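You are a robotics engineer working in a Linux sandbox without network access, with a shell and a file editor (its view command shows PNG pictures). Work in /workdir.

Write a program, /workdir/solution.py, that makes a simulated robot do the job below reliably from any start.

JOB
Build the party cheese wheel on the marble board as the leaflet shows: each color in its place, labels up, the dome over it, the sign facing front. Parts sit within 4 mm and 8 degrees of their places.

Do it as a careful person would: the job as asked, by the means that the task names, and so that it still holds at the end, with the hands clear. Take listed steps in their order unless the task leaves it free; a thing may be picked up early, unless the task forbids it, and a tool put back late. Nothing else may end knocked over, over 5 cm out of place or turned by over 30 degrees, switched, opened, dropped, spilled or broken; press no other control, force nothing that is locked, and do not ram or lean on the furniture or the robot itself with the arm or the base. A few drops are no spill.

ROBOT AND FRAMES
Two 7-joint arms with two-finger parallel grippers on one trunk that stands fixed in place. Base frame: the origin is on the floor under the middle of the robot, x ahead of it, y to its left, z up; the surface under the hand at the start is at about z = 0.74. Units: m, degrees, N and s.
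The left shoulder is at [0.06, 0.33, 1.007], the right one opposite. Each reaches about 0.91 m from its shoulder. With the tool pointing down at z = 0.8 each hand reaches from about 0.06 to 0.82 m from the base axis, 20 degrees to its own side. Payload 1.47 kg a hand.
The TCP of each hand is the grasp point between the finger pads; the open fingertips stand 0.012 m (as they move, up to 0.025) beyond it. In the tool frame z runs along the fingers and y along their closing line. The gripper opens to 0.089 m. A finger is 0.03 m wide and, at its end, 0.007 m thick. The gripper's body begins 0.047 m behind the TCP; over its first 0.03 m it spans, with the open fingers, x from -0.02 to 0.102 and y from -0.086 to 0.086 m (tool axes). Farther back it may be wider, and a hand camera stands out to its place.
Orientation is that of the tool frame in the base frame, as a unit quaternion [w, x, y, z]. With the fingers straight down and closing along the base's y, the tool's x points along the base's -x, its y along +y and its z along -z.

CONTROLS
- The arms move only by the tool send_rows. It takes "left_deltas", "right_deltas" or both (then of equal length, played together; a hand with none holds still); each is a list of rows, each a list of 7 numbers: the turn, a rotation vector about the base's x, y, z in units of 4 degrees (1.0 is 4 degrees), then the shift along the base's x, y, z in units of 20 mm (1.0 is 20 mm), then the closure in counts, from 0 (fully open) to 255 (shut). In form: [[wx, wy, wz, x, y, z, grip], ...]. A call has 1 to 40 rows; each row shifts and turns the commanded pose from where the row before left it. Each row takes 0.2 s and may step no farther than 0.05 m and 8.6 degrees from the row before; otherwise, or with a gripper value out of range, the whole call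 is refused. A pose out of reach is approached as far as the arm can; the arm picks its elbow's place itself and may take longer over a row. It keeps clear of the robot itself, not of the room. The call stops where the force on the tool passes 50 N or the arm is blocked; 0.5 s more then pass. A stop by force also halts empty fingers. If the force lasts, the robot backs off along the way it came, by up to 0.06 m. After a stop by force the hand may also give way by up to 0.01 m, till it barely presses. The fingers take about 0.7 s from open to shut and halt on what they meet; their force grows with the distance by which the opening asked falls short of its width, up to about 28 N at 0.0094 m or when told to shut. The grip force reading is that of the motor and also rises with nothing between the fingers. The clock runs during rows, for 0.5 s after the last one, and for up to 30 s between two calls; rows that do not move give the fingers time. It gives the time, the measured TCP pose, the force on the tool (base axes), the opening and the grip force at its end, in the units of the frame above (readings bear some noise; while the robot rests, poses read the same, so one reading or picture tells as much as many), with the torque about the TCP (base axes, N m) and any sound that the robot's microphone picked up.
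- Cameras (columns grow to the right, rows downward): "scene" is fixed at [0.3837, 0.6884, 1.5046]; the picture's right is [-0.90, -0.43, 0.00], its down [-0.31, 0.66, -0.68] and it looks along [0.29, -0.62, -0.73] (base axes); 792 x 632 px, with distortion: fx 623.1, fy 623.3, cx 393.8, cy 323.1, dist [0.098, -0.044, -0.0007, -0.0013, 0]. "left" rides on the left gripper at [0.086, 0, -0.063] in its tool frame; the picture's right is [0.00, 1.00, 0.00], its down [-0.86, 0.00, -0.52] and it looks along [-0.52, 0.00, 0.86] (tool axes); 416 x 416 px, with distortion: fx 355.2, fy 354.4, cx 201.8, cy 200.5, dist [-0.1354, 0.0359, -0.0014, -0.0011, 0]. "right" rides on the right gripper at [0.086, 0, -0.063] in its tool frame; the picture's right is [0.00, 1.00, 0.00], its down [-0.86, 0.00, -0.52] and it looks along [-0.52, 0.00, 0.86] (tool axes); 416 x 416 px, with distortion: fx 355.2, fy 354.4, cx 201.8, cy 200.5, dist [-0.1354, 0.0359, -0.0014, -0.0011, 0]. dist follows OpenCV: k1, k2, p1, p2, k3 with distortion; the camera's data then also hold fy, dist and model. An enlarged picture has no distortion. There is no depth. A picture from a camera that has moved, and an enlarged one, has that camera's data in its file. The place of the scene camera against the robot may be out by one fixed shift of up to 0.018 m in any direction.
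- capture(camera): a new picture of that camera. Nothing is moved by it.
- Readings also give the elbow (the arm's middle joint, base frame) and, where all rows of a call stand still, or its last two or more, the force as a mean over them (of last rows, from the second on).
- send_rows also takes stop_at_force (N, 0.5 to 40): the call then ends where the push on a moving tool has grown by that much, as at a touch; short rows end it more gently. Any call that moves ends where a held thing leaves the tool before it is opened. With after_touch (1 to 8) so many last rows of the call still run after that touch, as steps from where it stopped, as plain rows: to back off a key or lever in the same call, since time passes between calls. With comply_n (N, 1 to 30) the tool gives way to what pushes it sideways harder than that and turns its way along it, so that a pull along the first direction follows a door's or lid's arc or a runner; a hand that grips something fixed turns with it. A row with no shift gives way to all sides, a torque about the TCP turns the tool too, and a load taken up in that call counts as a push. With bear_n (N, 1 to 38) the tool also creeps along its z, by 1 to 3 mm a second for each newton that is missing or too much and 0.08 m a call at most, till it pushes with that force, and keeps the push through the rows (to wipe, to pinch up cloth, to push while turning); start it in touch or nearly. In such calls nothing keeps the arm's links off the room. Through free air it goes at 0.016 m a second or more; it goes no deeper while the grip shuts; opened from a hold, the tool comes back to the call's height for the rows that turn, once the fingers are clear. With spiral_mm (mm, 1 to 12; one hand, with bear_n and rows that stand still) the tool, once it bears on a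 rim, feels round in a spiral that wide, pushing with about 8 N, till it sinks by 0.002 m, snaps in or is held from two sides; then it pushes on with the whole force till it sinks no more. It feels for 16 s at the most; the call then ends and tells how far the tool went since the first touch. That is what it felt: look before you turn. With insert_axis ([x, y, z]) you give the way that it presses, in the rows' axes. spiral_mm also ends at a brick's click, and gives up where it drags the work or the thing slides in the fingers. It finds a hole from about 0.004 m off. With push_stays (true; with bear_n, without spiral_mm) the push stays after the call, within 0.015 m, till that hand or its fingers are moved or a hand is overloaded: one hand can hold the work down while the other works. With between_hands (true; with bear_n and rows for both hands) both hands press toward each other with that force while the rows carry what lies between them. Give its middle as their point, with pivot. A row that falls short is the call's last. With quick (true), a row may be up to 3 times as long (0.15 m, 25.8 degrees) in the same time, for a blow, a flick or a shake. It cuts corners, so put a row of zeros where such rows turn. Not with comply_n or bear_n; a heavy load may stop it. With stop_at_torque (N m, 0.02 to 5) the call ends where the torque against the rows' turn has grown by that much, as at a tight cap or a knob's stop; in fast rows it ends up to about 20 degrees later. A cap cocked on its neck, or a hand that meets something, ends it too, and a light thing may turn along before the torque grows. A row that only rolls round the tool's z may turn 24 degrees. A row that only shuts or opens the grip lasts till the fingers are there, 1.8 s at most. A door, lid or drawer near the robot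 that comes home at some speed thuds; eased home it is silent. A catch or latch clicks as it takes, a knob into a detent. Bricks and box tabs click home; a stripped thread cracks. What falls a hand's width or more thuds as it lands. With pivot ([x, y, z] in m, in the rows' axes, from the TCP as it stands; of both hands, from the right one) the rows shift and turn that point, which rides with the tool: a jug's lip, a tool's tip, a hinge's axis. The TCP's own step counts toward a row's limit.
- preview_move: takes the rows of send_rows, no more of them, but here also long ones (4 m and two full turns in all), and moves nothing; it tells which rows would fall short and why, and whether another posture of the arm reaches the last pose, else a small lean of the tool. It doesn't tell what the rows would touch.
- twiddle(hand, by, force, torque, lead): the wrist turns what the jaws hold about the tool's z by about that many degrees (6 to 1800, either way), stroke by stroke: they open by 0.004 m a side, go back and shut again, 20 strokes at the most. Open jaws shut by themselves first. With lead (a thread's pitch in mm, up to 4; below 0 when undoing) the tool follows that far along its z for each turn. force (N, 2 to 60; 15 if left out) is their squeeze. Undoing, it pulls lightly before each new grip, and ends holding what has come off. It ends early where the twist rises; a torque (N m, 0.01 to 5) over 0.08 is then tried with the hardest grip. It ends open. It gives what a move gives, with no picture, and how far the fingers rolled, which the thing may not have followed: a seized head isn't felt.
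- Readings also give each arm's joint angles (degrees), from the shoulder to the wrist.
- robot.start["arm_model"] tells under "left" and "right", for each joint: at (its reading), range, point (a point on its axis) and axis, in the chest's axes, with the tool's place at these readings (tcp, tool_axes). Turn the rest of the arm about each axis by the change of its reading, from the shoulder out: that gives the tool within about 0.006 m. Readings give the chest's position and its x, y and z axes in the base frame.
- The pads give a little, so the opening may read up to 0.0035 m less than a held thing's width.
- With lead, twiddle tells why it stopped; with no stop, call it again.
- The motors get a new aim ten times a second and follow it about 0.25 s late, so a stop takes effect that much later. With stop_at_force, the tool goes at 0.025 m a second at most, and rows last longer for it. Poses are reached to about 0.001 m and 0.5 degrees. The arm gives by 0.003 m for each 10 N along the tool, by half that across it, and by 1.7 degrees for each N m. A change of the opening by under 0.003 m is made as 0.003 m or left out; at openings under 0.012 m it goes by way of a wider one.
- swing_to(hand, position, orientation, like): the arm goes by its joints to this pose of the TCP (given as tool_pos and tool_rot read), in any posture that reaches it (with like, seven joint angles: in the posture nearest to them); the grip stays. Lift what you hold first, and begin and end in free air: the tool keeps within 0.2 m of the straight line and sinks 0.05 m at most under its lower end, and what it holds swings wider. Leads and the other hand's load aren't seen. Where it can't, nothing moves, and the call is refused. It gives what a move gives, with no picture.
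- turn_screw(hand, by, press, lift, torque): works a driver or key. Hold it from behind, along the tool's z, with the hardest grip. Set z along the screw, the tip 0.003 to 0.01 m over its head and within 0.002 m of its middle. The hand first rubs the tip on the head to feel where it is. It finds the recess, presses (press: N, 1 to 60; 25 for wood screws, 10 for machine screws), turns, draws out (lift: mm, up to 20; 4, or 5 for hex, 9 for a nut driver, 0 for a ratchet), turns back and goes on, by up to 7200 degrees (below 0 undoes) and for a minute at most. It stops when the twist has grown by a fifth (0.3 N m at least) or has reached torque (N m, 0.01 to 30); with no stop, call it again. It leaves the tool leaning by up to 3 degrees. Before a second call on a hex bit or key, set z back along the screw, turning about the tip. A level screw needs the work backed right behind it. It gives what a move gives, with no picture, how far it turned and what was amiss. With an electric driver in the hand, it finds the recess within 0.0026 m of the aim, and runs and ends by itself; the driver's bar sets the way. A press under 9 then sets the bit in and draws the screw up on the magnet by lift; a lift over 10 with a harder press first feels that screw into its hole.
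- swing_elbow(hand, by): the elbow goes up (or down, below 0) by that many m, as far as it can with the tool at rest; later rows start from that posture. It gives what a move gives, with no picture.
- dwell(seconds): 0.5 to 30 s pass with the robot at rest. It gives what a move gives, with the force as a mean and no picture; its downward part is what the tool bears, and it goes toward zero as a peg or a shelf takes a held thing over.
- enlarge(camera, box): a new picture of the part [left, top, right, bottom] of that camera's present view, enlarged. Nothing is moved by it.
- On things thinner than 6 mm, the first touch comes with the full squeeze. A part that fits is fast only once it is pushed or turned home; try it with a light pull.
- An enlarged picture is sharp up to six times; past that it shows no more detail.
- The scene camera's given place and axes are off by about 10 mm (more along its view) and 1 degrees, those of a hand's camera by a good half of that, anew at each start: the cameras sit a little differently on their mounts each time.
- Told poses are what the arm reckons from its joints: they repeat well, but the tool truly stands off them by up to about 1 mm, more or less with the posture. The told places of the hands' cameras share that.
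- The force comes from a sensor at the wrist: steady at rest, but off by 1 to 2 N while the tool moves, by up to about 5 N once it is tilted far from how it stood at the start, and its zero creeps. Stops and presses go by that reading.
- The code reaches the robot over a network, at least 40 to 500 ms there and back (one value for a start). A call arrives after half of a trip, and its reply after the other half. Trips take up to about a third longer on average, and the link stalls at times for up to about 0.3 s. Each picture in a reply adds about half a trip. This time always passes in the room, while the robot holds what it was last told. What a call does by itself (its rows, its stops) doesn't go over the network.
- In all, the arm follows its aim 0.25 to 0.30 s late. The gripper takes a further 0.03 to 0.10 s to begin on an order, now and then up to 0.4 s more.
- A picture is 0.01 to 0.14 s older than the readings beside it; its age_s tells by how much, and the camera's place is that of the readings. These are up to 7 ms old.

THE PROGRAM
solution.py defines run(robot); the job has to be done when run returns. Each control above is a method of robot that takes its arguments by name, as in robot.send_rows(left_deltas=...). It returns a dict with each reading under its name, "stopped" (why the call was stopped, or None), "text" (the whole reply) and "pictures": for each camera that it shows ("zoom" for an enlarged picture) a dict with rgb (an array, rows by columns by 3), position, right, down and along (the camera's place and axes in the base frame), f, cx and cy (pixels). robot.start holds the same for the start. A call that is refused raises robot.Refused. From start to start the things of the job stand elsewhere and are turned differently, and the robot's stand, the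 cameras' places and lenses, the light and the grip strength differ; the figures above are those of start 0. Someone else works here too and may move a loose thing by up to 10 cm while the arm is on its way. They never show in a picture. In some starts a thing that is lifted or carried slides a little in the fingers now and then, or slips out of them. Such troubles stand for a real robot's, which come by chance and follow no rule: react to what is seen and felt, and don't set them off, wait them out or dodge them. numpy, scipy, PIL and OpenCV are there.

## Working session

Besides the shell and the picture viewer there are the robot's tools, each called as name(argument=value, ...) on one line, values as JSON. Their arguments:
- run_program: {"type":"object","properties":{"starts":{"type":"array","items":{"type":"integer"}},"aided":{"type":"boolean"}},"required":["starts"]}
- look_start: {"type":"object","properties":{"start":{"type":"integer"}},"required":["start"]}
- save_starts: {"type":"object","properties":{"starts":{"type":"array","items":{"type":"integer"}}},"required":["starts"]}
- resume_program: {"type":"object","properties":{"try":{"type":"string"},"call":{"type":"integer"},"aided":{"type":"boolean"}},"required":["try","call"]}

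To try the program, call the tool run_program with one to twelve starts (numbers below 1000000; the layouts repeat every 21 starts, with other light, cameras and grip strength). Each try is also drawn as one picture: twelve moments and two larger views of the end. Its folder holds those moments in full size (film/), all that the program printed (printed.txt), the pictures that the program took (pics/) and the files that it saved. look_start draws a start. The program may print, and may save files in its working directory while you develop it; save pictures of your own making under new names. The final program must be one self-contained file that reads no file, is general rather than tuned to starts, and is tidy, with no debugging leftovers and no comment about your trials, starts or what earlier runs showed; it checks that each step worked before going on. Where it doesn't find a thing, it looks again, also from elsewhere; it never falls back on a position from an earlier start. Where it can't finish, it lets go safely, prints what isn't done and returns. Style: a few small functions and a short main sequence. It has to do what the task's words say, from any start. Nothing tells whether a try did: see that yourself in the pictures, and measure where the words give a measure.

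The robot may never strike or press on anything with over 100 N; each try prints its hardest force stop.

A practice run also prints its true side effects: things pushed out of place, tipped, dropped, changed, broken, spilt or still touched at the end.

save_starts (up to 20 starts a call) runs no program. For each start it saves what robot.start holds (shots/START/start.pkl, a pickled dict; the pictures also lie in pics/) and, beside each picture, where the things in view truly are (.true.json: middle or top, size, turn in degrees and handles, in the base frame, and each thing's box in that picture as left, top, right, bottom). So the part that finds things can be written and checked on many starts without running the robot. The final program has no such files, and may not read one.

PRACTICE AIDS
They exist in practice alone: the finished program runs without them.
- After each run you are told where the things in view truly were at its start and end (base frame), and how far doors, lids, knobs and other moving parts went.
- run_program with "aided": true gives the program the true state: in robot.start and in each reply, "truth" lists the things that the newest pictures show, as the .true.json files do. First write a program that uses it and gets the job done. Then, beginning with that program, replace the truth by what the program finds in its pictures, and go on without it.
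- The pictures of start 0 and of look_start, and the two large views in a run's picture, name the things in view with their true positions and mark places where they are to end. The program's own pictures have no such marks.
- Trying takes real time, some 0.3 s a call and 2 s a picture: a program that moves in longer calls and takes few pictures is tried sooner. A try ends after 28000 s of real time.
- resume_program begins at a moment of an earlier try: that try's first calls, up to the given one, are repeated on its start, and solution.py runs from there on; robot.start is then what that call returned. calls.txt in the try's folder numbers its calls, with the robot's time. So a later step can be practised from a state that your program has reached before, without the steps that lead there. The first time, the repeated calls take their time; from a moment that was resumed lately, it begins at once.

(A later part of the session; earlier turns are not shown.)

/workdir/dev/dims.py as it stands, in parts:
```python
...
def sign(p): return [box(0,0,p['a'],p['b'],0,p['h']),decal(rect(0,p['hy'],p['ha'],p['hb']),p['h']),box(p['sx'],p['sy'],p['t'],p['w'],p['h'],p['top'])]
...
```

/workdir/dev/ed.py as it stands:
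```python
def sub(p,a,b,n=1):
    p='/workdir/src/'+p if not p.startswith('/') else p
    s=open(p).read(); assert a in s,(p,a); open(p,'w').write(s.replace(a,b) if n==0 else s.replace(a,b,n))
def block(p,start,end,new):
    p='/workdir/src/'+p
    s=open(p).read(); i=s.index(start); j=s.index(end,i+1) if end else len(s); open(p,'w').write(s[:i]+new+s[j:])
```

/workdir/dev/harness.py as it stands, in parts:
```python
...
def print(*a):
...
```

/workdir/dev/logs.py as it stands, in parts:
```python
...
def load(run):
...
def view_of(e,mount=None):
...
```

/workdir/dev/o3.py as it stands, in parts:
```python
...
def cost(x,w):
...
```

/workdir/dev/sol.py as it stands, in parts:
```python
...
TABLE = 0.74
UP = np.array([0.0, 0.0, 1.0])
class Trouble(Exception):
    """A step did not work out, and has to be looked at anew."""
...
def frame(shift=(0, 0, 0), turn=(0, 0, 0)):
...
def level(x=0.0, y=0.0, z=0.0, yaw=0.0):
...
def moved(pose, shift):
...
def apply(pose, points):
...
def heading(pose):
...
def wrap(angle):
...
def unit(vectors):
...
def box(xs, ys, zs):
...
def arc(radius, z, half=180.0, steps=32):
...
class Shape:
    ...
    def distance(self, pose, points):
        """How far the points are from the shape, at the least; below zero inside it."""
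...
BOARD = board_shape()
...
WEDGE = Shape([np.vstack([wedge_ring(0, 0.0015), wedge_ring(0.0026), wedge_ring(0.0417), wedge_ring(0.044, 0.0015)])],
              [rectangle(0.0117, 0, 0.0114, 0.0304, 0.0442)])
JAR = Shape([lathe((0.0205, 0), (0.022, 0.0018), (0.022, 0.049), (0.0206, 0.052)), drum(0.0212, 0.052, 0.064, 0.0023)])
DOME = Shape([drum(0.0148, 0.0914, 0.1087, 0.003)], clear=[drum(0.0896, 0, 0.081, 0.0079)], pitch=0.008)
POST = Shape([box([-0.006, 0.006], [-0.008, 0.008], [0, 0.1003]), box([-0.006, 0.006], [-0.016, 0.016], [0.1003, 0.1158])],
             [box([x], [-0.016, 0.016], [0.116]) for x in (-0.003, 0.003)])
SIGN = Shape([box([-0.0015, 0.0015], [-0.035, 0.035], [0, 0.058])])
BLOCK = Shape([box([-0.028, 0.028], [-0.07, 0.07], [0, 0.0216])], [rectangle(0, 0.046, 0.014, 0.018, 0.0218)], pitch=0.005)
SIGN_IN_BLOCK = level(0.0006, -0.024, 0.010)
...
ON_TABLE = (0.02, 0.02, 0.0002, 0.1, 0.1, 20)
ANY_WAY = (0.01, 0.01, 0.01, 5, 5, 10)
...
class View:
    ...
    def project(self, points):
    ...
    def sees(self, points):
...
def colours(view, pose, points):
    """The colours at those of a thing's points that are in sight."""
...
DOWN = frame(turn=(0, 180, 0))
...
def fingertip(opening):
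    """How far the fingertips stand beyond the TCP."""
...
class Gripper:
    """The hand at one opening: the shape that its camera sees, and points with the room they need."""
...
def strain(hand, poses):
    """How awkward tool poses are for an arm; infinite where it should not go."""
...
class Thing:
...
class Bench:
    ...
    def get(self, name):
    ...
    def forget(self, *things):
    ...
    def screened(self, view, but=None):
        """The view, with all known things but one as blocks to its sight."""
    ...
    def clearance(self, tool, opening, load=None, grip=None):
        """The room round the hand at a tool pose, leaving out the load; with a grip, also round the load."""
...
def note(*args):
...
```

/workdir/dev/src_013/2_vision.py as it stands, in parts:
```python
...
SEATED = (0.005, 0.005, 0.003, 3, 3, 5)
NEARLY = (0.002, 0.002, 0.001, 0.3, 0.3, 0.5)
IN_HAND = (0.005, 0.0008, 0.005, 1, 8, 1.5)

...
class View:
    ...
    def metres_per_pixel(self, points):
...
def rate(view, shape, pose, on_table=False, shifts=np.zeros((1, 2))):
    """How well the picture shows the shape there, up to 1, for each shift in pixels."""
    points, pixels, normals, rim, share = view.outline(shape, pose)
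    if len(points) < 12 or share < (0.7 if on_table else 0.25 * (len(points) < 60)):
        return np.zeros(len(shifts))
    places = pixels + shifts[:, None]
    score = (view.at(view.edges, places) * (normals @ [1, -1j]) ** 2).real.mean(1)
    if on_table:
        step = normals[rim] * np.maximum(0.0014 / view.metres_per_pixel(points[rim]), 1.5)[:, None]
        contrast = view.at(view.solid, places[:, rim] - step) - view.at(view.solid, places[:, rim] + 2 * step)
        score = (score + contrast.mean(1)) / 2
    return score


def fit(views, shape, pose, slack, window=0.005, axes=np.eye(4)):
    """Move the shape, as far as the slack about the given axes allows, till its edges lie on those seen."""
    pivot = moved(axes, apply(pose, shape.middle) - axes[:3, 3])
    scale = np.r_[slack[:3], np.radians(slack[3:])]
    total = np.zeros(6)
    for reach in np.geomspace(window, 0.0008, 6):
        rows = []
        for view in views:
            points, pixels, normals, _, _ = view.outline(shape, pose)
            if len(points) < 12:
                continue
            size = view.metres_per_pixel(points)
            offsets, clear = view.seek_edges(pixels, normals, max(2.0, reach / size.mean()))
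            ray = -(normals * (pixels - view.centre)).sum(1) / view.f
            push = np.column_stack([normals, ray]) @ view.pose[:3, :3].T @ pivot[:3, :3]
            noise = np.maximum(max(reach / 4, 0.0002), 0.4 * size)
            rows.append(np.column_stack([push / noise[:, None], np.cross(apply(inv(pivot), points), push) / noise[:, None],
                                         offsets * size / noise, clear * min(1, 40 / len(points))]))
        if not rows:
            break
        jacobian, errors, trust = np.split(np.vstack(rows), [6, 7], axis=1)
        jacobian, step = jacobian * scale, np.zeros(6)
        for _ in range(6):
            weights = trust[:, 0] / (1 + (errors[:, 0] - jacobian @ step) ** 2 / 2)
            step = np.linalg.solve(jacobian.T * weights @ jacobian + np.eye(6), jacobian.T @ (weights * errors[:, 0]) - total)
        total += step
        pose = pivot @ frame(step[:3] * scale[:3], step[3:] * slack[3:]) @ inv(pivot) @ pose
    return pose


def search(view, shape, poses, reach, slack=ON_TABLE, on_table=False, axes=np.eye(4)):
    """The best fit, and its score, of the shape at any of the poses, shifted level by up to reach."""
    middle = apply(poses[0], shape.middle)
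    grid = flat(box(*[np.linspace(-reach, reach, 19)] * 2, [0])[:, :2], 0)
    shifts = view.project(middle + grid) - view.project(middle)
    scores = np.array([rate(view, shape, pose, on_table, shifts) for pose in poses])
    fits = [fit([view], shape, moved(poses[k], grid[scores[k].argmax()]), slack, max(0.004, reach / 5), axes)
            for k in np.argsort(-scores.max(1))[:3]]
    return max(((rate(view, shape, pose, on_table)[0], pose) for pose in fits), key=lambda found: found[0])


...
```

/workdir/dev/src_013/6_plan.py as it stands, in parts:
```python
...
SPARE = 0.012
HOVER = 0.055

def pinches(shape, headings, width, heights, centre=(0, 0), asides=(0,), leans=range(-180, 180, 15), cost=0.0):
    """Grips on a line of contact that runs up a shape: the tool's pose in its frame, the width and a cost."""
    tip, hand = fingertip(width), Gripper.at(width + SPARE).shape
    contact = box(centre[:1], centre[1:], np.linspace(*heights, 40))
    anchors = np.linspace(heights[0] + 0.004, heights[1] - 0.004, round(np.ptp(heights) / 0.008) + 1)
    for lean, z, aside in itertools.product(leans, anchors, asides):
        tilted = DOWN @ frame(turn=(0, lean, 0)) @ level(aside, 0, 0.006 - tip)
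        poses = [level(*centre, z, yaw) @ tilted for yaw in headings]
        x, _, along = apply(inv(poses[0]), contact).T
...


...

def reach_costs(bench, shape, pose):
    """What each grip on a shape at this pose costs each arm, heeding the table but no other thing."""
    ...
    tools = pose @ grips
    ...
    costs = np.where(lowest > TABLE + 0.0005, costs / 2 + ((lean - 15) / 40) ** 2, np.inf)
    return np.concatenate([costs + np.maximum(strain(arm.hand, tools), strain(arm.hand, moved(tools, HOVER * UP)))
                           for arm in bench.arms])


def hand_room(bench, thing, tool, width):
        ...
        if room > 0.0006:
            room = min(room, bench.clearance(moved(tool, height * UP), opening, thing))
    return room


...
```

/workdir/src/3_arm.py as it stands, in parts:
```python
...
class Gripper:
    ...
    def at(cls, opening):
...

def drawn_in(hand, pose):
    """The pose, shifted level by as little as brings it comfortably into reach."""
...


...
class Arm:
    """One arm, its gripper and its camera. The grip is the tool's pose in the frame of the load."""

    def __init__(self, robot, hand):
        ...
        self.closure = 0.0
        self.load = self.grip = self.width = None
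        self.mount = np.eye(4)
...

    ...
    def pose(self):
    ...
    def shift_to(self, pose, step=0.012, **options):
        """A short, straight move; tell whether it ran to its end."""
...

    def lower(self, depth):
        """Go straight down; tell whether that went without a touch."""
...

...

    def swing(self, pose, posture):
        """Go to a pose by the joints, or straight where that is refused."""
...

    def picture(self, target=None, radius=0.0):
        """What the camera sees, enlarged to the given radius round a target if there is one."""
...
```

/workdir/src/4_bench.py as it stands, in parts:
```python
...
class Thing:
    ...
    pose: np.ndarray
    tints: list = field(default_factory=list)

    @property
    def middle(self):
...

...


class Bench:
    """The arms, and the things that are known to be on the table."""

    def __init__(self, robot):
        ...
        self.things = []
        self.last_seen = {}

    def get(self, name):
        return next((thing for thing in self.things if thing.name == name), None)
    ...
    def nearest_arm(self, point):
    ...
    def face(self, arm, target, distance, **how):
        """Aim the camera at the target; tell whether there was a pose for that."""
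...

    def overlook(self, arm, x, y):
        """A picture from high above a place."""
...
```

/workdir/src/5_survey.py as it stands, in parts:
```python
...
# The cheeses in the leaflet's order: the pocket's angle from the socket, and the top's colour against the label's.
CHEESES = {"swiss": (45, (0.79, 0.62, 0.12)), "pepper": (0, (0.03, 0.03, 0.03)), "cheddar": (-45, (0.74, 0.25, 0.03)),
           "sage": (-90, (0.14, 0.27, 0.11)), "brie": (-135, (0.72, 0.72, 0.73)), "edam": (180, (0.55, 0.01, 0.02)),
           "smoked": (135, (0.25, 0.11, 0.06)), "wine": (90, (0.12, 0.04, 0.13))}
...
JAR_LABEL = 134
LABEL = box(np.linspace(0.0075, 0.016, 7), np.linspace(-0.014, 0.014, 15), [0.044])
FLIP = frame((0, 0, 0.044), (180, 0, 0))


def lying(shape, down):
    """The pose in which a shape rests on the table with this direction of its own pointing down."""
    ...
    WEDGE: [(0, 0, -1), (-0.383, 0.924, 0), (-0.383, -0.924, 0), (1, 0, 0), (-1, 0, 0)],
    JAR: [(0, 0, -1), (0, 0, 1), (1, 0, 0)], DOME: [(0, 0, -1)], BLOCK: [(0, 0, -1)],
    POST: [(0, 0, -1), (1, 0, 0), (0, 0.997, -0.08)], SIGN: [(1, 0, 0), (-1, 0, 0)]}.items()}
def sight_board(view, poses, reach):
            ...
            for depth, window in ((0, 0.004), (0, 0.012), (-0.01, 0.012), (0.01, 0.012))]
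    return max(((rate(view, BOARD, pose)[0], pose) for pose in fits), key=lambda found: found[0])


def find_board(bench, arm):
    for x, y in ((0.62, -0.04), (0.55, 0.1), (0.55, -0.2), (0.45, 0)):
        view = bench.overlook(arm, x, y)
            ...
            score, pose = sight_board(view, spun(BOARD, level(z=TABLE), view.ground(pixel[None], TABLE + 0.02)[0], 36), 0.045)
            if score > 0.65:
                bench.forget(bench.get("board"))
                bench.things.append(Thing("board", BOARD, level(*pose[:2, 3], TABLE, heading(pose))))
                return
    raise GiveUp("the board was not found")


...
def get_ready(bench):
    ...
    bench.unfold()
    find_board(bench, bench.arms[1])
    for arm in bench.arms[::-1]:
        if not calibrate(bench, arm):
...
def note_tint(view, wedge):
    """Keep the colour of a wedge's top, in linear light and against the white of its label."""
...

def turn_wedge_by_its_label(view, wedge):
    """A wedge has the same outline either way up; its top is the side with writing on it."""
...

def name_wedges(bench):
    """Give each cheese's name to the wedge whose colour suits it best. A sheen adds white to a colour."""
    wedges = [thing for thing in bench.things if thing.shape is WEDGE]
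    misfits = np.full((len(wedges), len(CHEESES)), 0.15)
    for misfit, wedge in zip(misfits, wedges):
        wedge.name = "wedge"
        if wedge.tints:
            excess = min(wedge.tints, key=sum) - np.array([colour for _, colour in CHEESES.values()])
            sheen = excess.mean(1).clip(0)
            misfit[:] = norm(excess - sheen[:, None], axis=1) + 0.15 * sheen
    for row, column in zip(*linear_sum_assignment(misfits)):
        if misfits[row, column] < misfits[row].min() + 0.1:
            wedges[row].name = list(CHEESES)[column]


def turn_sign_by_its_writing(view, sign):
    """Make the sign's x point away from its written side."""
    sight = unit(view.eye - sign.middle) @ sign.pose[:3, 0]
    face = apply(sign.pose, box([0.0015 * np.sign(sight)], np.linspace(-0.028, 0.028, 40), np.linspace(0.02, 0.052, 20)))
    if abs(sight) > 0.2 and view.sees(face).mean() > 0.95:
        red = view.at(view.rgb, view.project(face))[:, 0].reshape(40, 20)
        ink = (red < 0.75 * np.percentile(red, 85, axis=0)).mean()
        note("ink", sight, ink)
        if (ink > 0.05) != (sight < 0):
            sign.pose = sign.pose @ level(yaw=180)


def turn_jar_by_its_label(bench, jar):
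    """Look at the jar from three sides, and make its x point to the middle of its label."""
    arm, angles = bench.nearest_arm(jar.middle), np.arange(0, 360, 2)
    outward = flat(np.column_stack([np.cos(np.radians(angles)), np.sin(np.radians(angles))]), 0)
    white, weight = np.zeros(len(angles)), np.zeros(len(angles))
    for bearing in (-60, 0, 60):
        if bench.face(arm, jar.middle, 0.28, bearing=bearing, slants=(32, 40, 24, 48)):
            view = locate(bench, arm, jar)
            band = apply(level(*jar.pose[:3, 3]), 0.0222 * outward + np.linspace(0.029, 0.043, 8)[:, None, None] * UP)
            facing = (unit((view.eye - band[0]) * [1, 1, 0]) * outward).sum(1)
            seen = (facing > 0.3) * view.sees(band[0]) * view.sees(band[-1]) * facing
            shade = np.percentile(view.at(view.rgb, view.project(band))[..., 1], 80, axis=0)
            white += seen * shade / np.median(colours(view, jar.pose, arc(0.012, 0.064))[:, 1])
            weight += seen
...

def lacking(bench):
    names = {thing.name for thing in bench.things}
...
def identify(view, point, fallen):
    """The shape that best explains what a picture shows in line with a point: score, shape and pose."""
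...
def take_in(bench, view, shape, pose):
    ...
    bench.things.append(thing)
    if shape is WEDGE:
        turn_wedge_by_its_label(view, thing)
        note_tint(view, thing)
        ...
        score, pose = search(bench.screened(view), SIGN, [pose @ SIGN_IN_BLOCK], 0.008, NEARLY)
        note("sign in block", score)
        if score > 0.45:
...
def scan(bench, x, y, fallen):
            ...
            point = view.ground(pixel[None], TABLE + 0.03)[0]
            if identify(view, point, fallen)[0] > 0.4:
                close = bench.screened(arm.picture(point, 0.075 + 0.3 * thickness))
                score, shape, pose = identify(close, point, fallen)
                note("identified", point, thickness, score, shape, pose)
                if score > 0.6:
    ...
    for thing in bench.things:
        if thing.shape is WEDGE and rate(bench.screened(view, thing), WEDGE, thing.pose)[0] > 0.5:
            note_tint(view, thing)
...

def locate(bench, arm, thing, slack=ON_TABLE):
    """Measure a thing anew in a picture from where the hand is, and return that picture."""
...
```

```bash
cd /workdir/dev && cat > t_tmp.py <<'E'
import pickle,numpy as np
from numpy.linalg import norm
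D=pickle.load(open('tints.pkl','rb'))
C={"swiss":(0.76,0.58,0.07),"pepper":(0.02,0.02,0.02),"cheddar":(0.72,0.21,0.02),"sage":(0.11,0.25,0.08),"brie":(0.78,0.78,0.8),"edam":(0.53,0.01,0.02),"smoked":(0.21,0.07,0.02),"wine":(0.1,0.02,0.11)}
col=np.array(list(C.values())); names=list(C)
def misfit(tint,a,b):
    shades=np.linspace(.3,1.2,19)[:,None]
    ex=tint-shades[...,None]*col; sheen=ex.mean(2).clip(0)
    return (norm(ex-sheen[...,None],axis=2)+a*sheen+b*np.abs(np.log(shades))).min(0)
for a,b in((.15,.1),(.15,.05),(.1,.05),(.1,.03),(.07,.03)):
    bad=[];marg=[];n=0;exc=[]
    for k,nm in enumerate(names):
        for r,T in D[nm].items():
            M=np.array([misfit(t,a,b) for t in T]); n+=len(M)
            bad+=[(nm,names[m.argmin()],round(m[k]-m.min(),3)) for m in M if m.argmin()!=k]
            m=M.mean(0); marg.append((round(np.delete(m,k).min()-m[k],3),nm))
    print(a,b,n,len(bad),bad,sorted(marg)[:6])
E
python3 t_tmp.py | sed 's/np.float64//g'
```

```text
0.15 0.1 305 15 [('swiss', 'smoked', (0.091)), ('pepper', 'brie', (0.012)), ('pepper', 'brie', (0.005)), ('cheddar', 'smoked', (0.041)), ('cheddar', 'smoked', (0.066)), ('sage', 'pepper', (0.008)), ('sage', 'pepper', (0.07)), ('sage', 'pepper', (0.006)), ('brie', 'pepper', (0.006)), ('edam', 'smoked', (0.009)), ('smoked', 'pepper', (0.061)), ('wine', 'pepper', (0.02)), ('wine', 'pepper', (0.006)), ('wine', 'pepper', (0.03)), ('wine', 'pepper', (0.044))] [((0.044), 'wine'), ((0.047), 'wine'), ((0.048), 'wine'), ((0.051), 'wine'), ((0.061), 'pepper'), ((0.062), 'wine')]
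0.15 0.05 305 10 [('swiss', 'smoked', (0.031)), ('pepper', 'brie', (0.041)), ('pepper', 'brie', (0.035)), ('pepper', 'brie', (0.011)), ('pepper', 'brie', (0.029)), ('cheddar', 'smoked', (0.004)), ('cheddar', 'smoked', (0.029)), ('sage', 'pepper', (0.017)), ('smoked', 'pepper', (0.011)), ('wine', 'pepper', (0.011))] [((0.043), 'pepper'), ((0.047), 'pepper'), ((0.053), 'wine'), ((0.055), 'pepper'), ((0.057), 'wine'), ((0.057), 'wine')]
0.1 0.05 305 9 [('swiss', 'smoked', (0.032)), ('pepper', 'brie', (0.02)), ('pepper', 'brie', (0.014)), ('pepper', 'brie', (0.011)), ('cheddar', 'smoked', (0.004)), ('cheddar', 'smoked', (0.029)), ('sage', 'pepper', (0.018)), ('smoked', 'pepper', (0.012)), ('wine', 'pepper', (0.012))] [((0.045), 'pepper'), ((0.048), 'pepper'), ((0.05), 'wine'), ((0.054), 'wine'), ((0.055), 'wine'), ((0.055), 'wine')]
0.1 0.03 305 6 [('swiss', 'smoked', (0.009)), ('pepper', 'brie', (0.032)), ('pepper', 'brie', (0.026)), ('pepper', 'brie', (0.011)), ('pepper', 'brie', (0.024)), ('cheddar', 'smoked', (0.013))] [((0.03), 'pepper'), ((0.033), 'pepper'), ((0.041), 'pepper'), ((0.043), 'smoked'), ((0.045), 'pepper'), ((0.047), 'pepper')]
0.07 0.03 305 6 [('swiss', 'smoked', (0.01)), ('pepper', 'brie', (0.02)), ('pepper', 'brie', (0.013)), ('pepper', 'brie', (0.001)), ('pepper', 'brie', (0.013)), ('cheddar', 'smoked', (0.013))] [((0.031), 'pepper'), ((0.034), 'pepper'), ((0.04), 'brie'), ((0.042), 'pepper'), ((0.043), 'brie'), ((0.043), 'smoked')]
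```

```bash
cd /workdir/dev && cp -r ../src src_015 && python3 - <<'E'
from ed import *
# ---- vision
sub('2_vision.py','''NEARLY = (0.002, 0.002, 0.001, 0.3, 0.3, 0.5)
''','''IN_SLOT = (0.005, 0.005, 0.0003, 0.3, 4, 3)
''')
block('2_vision.py','''    if on_table:
        step =''','def fit(','''    step = normals[rim] * np.maximum(0.0014 / view.metres_per_pixel(points[rim]), 1.5)[:, None]
    inside, outside = places[:, rim] - step, places[:, rim] + 2 * step
    if on_table and shape is not DOME:
        score = (score + (view.at(view.solid, inside) - view.at(view.solid, outside)).mean(1)) / 2
    if shape is SIGN:
        red, green, _ = np.moveaxis(view.at(view.rgb, inside), 2, 0)
        score *= (1.5 * (red > 1.2 * green).mean(1)).clip(0, 1)
    return score


''')
sub('2_vision.py','if len(points) < 12 or share <','if rim.sum() < 12 or share <')
sub('2_vision.py','''    return max(((rate(view, shape, pose, on_table)[0], pose) for pose in fits), key=lambda found: found[0])
''','''    return best_of([view], shape, fits, on_table)
''')
sub('2_vision.py','def search(','''def best_of(views, shape, poses, on_table=False):
    """The highest score that any of the poses gets, and that pose."""
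    scores = [np.mean([rate(view, shape, pose, on_table) for view in views]) for pose in poses]
    return max(scores), poses[np.argmax(scores)]


def search(''')
sub('5_survey.py','''    return max(((rate(view, BOARD, pose)[0], pose) for pose in fits), key=lambda found: found[0])''','''    return best_of([view], BOARD, fits)''')
# ---- arm
sub('3_arm.py','self.load = self.grip = self.width = None','self.load = self.grip = self.width = self.source = None')
sub('3_arm.py','''    """One arm, its gripper and its camera. The grip is the tool's pose in the frame of the load."""''','''    """One arm, its gripper and its camera. The grip is the tool's pose in the load's frame; the source is where the load stood."""''')
block('3_arm.py','    def lower(','    def swing(','''    def feel_to(self, pose):
        """A slow move that ends at a touch; tell whether there was none."""
        return self.shift_to(pose, 0.005, stop_at_force=5)

    def lower(self, depth):
        return self.feel_to(moved(self.pose, -depth * UP))

    def rise(self, height):
        if not self.shift_to(moved(self.pose, height * UP)):
            raise Trouble("the hand was stopped as it rose")

''')
sub('3_arm.py','def drawn_in(','''def backed_off(poses, distance):
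    """Tool poses drawn back as straight upward as the fingers' closing line allows."""
    closing, result = poses[..., :3, 1], poses.copy()
    result[..., :3, 3] += distance * unit(UP - closing * closing[..., 2:])
    return result


def drawn_in(''')
# ---- bench
sub('4_bench.py','''    tints: list = field(default_factory=list)
''','''    tints: list = field(default_factory=list)
    checked: bool = False
''')
sub('4_bench.py','''        self.last_seen = {}
''','''        self.last_seen = {}
        self.mishaps = []
''')
sub('4_bench.py','''    """The arms, and the things that are known to be on the table."""''','''    """The arms, the things that are known to be on the table, and the tool poses at which something went wrong."""''')
sub('4_bench.py','''    def overlook(''','''    def look_round(self, target, radius, bearings=(0, 70, -70, 180)):
        """Slanting pictures of a place from those sides that the nearer arm can reach."""
        arm = self.nearest_arm(target)
        return [arm.picture(target, radius) for bearing in bearings
                if self.face(arm, target, 0.28, bearing=bearing, slants=(32, 40, 24, 48))]

    def overlook(''')
E
grep -n "NEARLY" ../src/*.py
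```

```text
../src/5_survey.py:211:        score, pose = search(bench.screened(view), SIGN, [pose @ SIGN_IN_BLOCK], 0.008, NEARLY)
```

```bash
cd /workdir/dev && cat > t_tmp.py <<'E'
from logs import *
import sol; sol.QUIET=True
ims=[]
for run in "015_start1 015_start2 015_start3 015_start4 015_start5 015_start6".split():
    L=load(run); best=[]
    for i,e in enumerate(L[:-1]):
        for n,s,p in L[i+1]['things']:
            if s=='SIGN' and e['load']!='sign':
                v=view_of(e); sight=-unit(v.eye-apply(p,SIGN.middle))@p[:3,0]
                c=apply(p,box([-.0015],[.04,-.04],[.062,-.004]))
                if sight>.15 and v.sees(c).all(): best.append((sight/v.metres_per_pixel(c).mean(),i,v.project(c),sight))
    if best:
        _,i,px,sight=max(best,key=lambda b:b[0]); H=cv2.getPerspectiveTransform(px.astype('f4'),np.float32([[0,0],[0,330],[400,0],[400,330]])); print(run,i,sight)
        ims.append(cv2.warpPerspective(L[i]['pic']['rgb'],H,(400,330)))
cv2.imwrite('m1.png',np.hstack(ims)[:,:,::-1])
E
python3 t_tmp.py
```

```text
015_start1 52 0.25092568834194623
015_start4 81 0.47042435833918717
015_start5 35 0.3439317960705357
```

View /workdir/dev/m1.png

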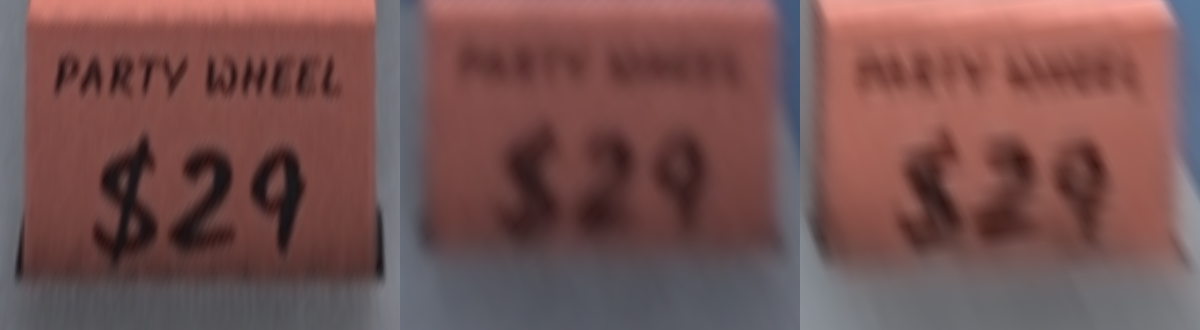

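```bash
cd /workdir/dev && python3 - <<'E'
from ed import *
block('5_survey.py','CHEESES = {','PARTS =','''CHEESES = {"swiss": (45, (0.76, 0.58, 0.07)), "pepper": (0, (0.02, 0.02, 0.02)), "cheddar": (-45, (0.72, 0.21, 0.02)),
           "sage": (-90, (0.11, 0.25, 0.08)), "brie": (-135, (0.78, 0.78, 0.8)), "edam": (180, (0.53, 0.01, 0.02)),
           "smoked": (135, (0.21, 0.07, 0.02)), "wine": (90, (0.1, 0.02, 0.11))}
''')
sub('5_survey.py','''FLIP = frame((0, 0, 0.044), (180, 0, 0))


def lying''','''

def turned_over(shape, pose, axis):
    return pose @ frame(shape.middle, 180 * np.eye(3)[axis]) @ level(*-shape.middle)


def lying''')
sub('5_survey.py','JAR: [(0, 0, -1), (0, 0, 1), (1, 0, 0)]','JAR: [(0, 0, -1), (1, 0, 0)]')
sub('5_survey.py','''            if score > 0.65:
                bench.forget(bench.get("board"))
                bench.things.append(Thing("board", BOARD, level(*pose[:2, 3], TABLE, heading(pose))))
                return
''','''            if score > 0.65:
                return level(*pose[:2, 3], TABLE, heading(pose))
''')
sub('5_survey.py','''    find_board(bench, bench.arms[1])
''','''    bench.things.append(Thing("board", BOARD, find_board(bench, bench.arms[1])))
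''')
sub('5_survey.py','''            find_board(bench, arm)
''','''            bench.get("board").pose = find_board(bench, arm)
''')
block('5_survey.py','def turn_wedge_by_its_label','def lacking','''def name_wedges(bench):
    """Give the free names to the unchecked wedges whose colours suit them best. Shade darkens a colour, sheen adds white."""
    wedges = [thing for thing in bench.things if thing.shape is WEDGE and not thing.checked]
    names = [name for name in CHEESES if not any(thing.checked and thing.name == name for thing in bench.things)]
    shades = np.linspace(0.3, 1.2, 19)[:, None]
    misfits = np.full((len(wedges), len(names)), 0.1)
    for misfit, wedge in zip(misfits, wedges):
        wedge.name = "wedge"
        if wedge.tints and names:
            excess = np.array(wedge.tints)[:, None, None] - shades[..., None] * [CHEESES[name][1] for name in names]
            sheen = excess.mean(3).clip(0)
            misfit[:] = (norm(excess - sheen[..., None], axis=3) + 0.12 * sheen + 0.05 * np.abs(np.log(shades))).min(1).mean(0)
    for row, column in zip(*linear_sum_assignment(misfits)):
        if misfits[row, column] < misfits[row].min() + 0.07:
            wedges[row].name = names[column]


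def turn_wedge(view, wedge):
    """A wedge has the same outline either way up; its top is the side with writing on it."""
    sight = unit(view.eye - wedge.middle) @ wedge.pose[:3, 2]
    poses = [wedge.pose, turned_over(WEDGE, wedge.pose, 0)][::1 if sight > 0 else -1]
    label = colours(view, poses[0], LABEL).sum(1)
    note("label", sight, len(label), np.percentile(label, [8, 90]) if len(label) else 0)
    if abs(sight) > 0.25 and len(label) > 90:
        wedge.pose = poses[int(np.percentile(label, 8) > 0.82 * np.percentile(label, 90))]


def turn_sign(view, sign):
    """Make the sign's x point away from its written side. The blank line in the writing lies above the middle."""
    sight = unit(view.eye - sign.middle) @ sign.pose[:3, 0]
    face = apply(sign.pose, box([0.0015 * np.sign(sight)], np.linspace(-0.028, 0.028, 40), np.linspace(0.017, 0.041, 13)))
    if abs(sight) > 0.2 and view.sees(face).mean() > 0.95:
        red = view.at(view.rgb, view.project(face))[:, 0].reshape(40, 13)
        ink = (red < 0.75 * np.percentile(red, 85, axis=0)).mean(0)
        note("ink", sight, ink)
        if (ink.mean() > 0.05) != (sight < 0):
            sign.pose = turned_over(SIGN, sign.pose, 2)
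        if ink[-3:].mean() > ink[:3].mean() + 0.1:
            sign.pose = turned_over(SIGN, sign.pose, 0)


def turn_lying_jar(view, jar):
    """The lid is lighter than the foot."""
    lid, foot = (colours(view, jar.pose, np.vstack([toward(view, jar.pose) * 0.022 + z * UP for z in zs])) for zs in
                 (np.linspace(0.055, 0.06, 10), np.linspace(0.004, 0.009, 10)))
    note("lid", lid.mean(0), foot.mean(0))
    if not jar.upright and len(lid) and len(foot) and np.ptp(np.median(foot, axis=0)) > np.ptp(np.median(lid, axis=0)):
        jar.pose = turned_over(JAR, jar.pose, 0)


def toward(view, pose):
    """The direction to the camera, in a thing's own x and y."""
    return unit(apply(inv(pose), view.eye) * [1, 1, 0])


def turn_the_right_way(view, thing):
    """Choose, among the poses that give a thing the same outline, the one that its colours show."""
    if thing.shape is WEDGE:
        turn_wedge(view, thing)
        note_tint(view, thing)
    elif thing.shape is SIGN:
        turn_sign(view, thing)
    elif thing.shape is JAR and not thing.upright:
        turn_lying_jar(view, thing)


def turn_jar_by_its_label(views, jar):
    """Make the upright jar's x point to the middle of its label, which is lighter than its lid."""
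    angles, outward = np.arange(-180, 180, 2), arc(1, 0, steps=180)[:-1]
    lid = min(np.median(colours(view, jar.pose, arc(0.012, 0.064))[:, 1]) for view in views)
    votes = np.zeros(len(angles))
    for view in views:
        middle = fit([view], JAR, jar.pose, ON_TABLE)[:3, 3]
        band = middle + 0.0222 * outward + np.linspace(0.029, 0.043, 8)[:, None, None] * UP
        facing = (unit((view.eye - band[0]) * [1, 1, 0]) * outward).sum(1)
        shade = np.percentile(view.at(view.rgb, view.project(band))[..., 1], 80, axis=0)
        votes += (facing - 0.3).clip(0) * view.sees(band[0]) * view.sees(band[-1]) * (shade / lid - 1.15).clip(-0.3, 0.3)
    match = np.clip(JAR_LABEL / 2 - np.abs(wrap(angles[:, None] - angles)), -4, 4) @ np.tanh(votes / 0.03)
    jar.pose = level(*jar.pose[:3, 3], angles[match.argmax()])
    note("jar label", len(views), jar.pose)


def inspect(bench, thing):
    """Look at a thing from several sides, to see just how it lies."""
    views = [bench.screened(view, thing) for view in bench.look_round(thing.middle, thing.shape.radius + 0.02)]
    fits = [fit(views, thing.shape, thing.pose, slack) for slack in (ON_TABLE, ANY_WAY)]
    scores = [best_of(views, thing.shape, [pose])[0] if views else 0 for pose in fits]
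    note("inspect", thing, len(views), *scores, *fits)
    if max(scores) < 0.45:
        lose(bench, thing)
    thing.pose = fits[int(scores[1] > scores[0] + 0.05)]
    for view in views:
        turn_the_right_way(view, thing)
    if thing.shape is JAR and thing.upright:
        turn_jar_by_its_label(views, thing)


''')
block('5_survey.py','    if shape is WEDGE:\n        turn_wedge_by','        note("sign in block"','''    turn_the_right_way(view, thing)
    if shape is BLOCK and not bench.get("sign"):
        score, pose = search(bench.screened(view), SIGN, [pose @ SIGN_IN_BLOCK], 0.004, IN_SLOT, axes=pose)
''')
block('5_survey.py','            if identify(view, point, fallen)[0] > 0.4:','                note("identified"','''            score, shape, pose = identify(view, point, fallen)
            if score > 0.4:
                close = bench.screened(arm.picture(apply(pose, shape.middle), max(0.09, shape.radius + 0.025)))
                score, shape, pose = identify(close, apply(pose, shape.middle), fallen)
''')
sub('5_survey.py','''        if thing.shape is WEDGE and rate(''','''        if thing.shape is WEDGE and not thing.checked and rate(''')
block('5_survey.py','def locate(',None,'''def lose(bench, thing):
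    bench.forget(thing, bench.get("block") if thing.shape is SIGN else None)
    raise Trouble("it is no longer where it was")


def locate(bench, arm, thing, slack=ON_TABLE):
    """Measure a thing anew in a picture from where the hand is, and return that picture."""
    view = bench.screened(arm.picture(thing.middle, thing.shape.radius + 0.02), thing)
    if thing.shape is SIGN and thing.upright:
        poses = [thing.pose @ frame(turn=(0, lean, 0)) for lean in (0, -3, 3)]
        score, pose = search(view, SIGN, poses, 0.006, IN_SLOT, axes=thing.pose)
    else:
        score, pose = search(view, thing.shape, [moved(level(yaw=yaw) @ moved(thing.pose, -thing.middle), thing.middle) for yaw in (0, -12, 12)], 0.012, slack)
    note("locate", thing, score, pose)
    if score < 0.45:
        lose(bench, thing)
    if thing.shape in (JAR, DOME) and thing.upright:
        pose = pose @ level(yaw=heading(thing.pose) - heading(pose))
    thing.pose = pose
    return view
''')
# ---- plan
block('6_plan.py','def pinches(','def reach_costs','''def pinches(shape, headings, width, heights, axes=np.eye(4), asides=(0,), leans=range(-180, 180, 15), cost=0.0):
    """Grips on a line of contact that runs up the given axes: the tool's pose in the shape's frame, the width and a cost."""
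    tip, hand = fingertip(width), Gripper.at(width + SPARE).shape
    contact = apply(axes, box([0], [0], np.linspace(*heights, 40)))
    anchors = np.linspace(heights[0] + 0.004, heights[1] - 0.004, round(np.ptp(heights) / 0.008) + 1)
    for lean, z, aside in itertools.product(leans, anchors, asides):
        tilted = DOWN @ frame(turn=(0, lean, 0)) @ level(aside, 0, 0.006 - tip)
        poses = [axes @ level(0, 0, z, yaw) @ tilted for yaw in headings]
        x, _, along = apply(inv(poses[0]), contact).T
        covered = np.ptp(heights) * ((np.abs(x) < 0.0135) & (along < tip - 0.001) & (along > tip - 0.035)).mean()
        if covered > 0.007 and hand.distance(poses[0], shape.skin).min() > 0.003:
            yield from ((pose, width, cost + 0.6 * max(0.02 / covered - 1, 0) + 0.2 * (aside / 0.009) ** 2) for pose in poses)


@functools.cache
def grips_for(shape):
    """The grips on a shape. Those off its middle keep the fingertips off the table when it lies on its side."""
    asides, slants = (0, -0.0045, 0.0045, -0.009, 0.009), [lean for lean in range(-150, 151, 15) if abs(lean) >= 30]
    if shape is WEDGE:
        grips = [*pinches(WEDGE, (90, -90), 0.052, (0.002, 0.042), asides=asides),
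                 *pinches(WEDGE, (0, 180), 0.044, (-0.008, 0.016), frame((0, 0, 0.022), (0, 90, 0)) @ level(yaw=90), cost=1.0)]
        for side in (1, -1):
            grips += pinches(WEDGE, (22.5 * side, 180 + 22.5 * side), 0.053, (0.002, 0.042), level(0.0105, -0.0043 * side),
                             leans=range(-45, 46, 15), cost=1.5)
            grips += pinches(WEDGE, (90, -90), 0.052, (0.01, 0.034), level(y=0.004 * side), asides[-2:], slants, cost=3.0)
    elif shape is JAR:
        grips = pinches(JAR, range(0, 360, 15), 0.044, (0.002, 0.0625))
    elif shape is DOME:
        grips = pinches(DOME, range(0, 360, 15), 0.03, (0.092, 0.107), leans=range(-30, 46, 15))
    elif shape is POST:
        grips = [*pinches(POST, (0, 180), 0.032, (0.1, 0.1155)), *pinches(POST, (90, -90), 0.012, (0.085, 0.1155), cost=1.0)]
        for side in (1, -1):
            grips += pinches(POST, (0, 180), 0.032, (0.1, 0.1155), level(0.002 * side), asides, slants, cost=2.0)
    else:
        grips = [*pinches(SIGN, (0, 180), 0.07, (0, 0.058)), *pinches(SIGN, (90, -90), 0.003, (0, 0.058), cost=2.0)]
        for side in (1, -1):
            grips += pinches(SIGN, (0, 180), 0.07, (0.014, 0.044), level(0.006 * side), (0, -0.009, 0.009), slants, cost=3.0)
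    return tuple(np.array(column) for column in zip(*grips))


''')
sub('6_plan.py','''    return np.concatenate([costs + np.maximum(strain(arm.hand, tools), strain(arm.hand, moved(tools, HOVER * UP)))
''','''    for mishap in bench.mishaps:
        costs += 3 * (norm(tools[:, :3, 3] - mishap[:3, 3], axis=1) < 0.015) * (np.einsum("nij,ij->n", tools[:, :3, :3], mishap[:3, :3]) > 2.95)
    return np.concatenate([costs + np.maximum(strain(arm.hand, tools), strain(arm.hand, backed_off(tools, HOVER)))
''')
sub('6_plan.py','bench.clearance(moved(tool, height * UP), opening, thing)','bench.clearance(backed_off(tool, height), opening, thing)')
E
sed -n '/^def free_spots/,$p' ../src/6_plan.py | head -5
```

```text
def free_spots(bench, thing):
    """Places on the table with room to put a thing down: near to it, between the arms and before each."""
    spots = box(np.arange(0.4, 0.75, 0.02), np.arange(-0.4, 0.41, 0.02), [TABLE + 0.02])
    room = np.min([np.minimum(other.shape.distance(other.pose, spots), other.shape.distance(other.pose, spots - 0.015 * UP))
                   for other in bench.things if other is not thing], axis=0)
```

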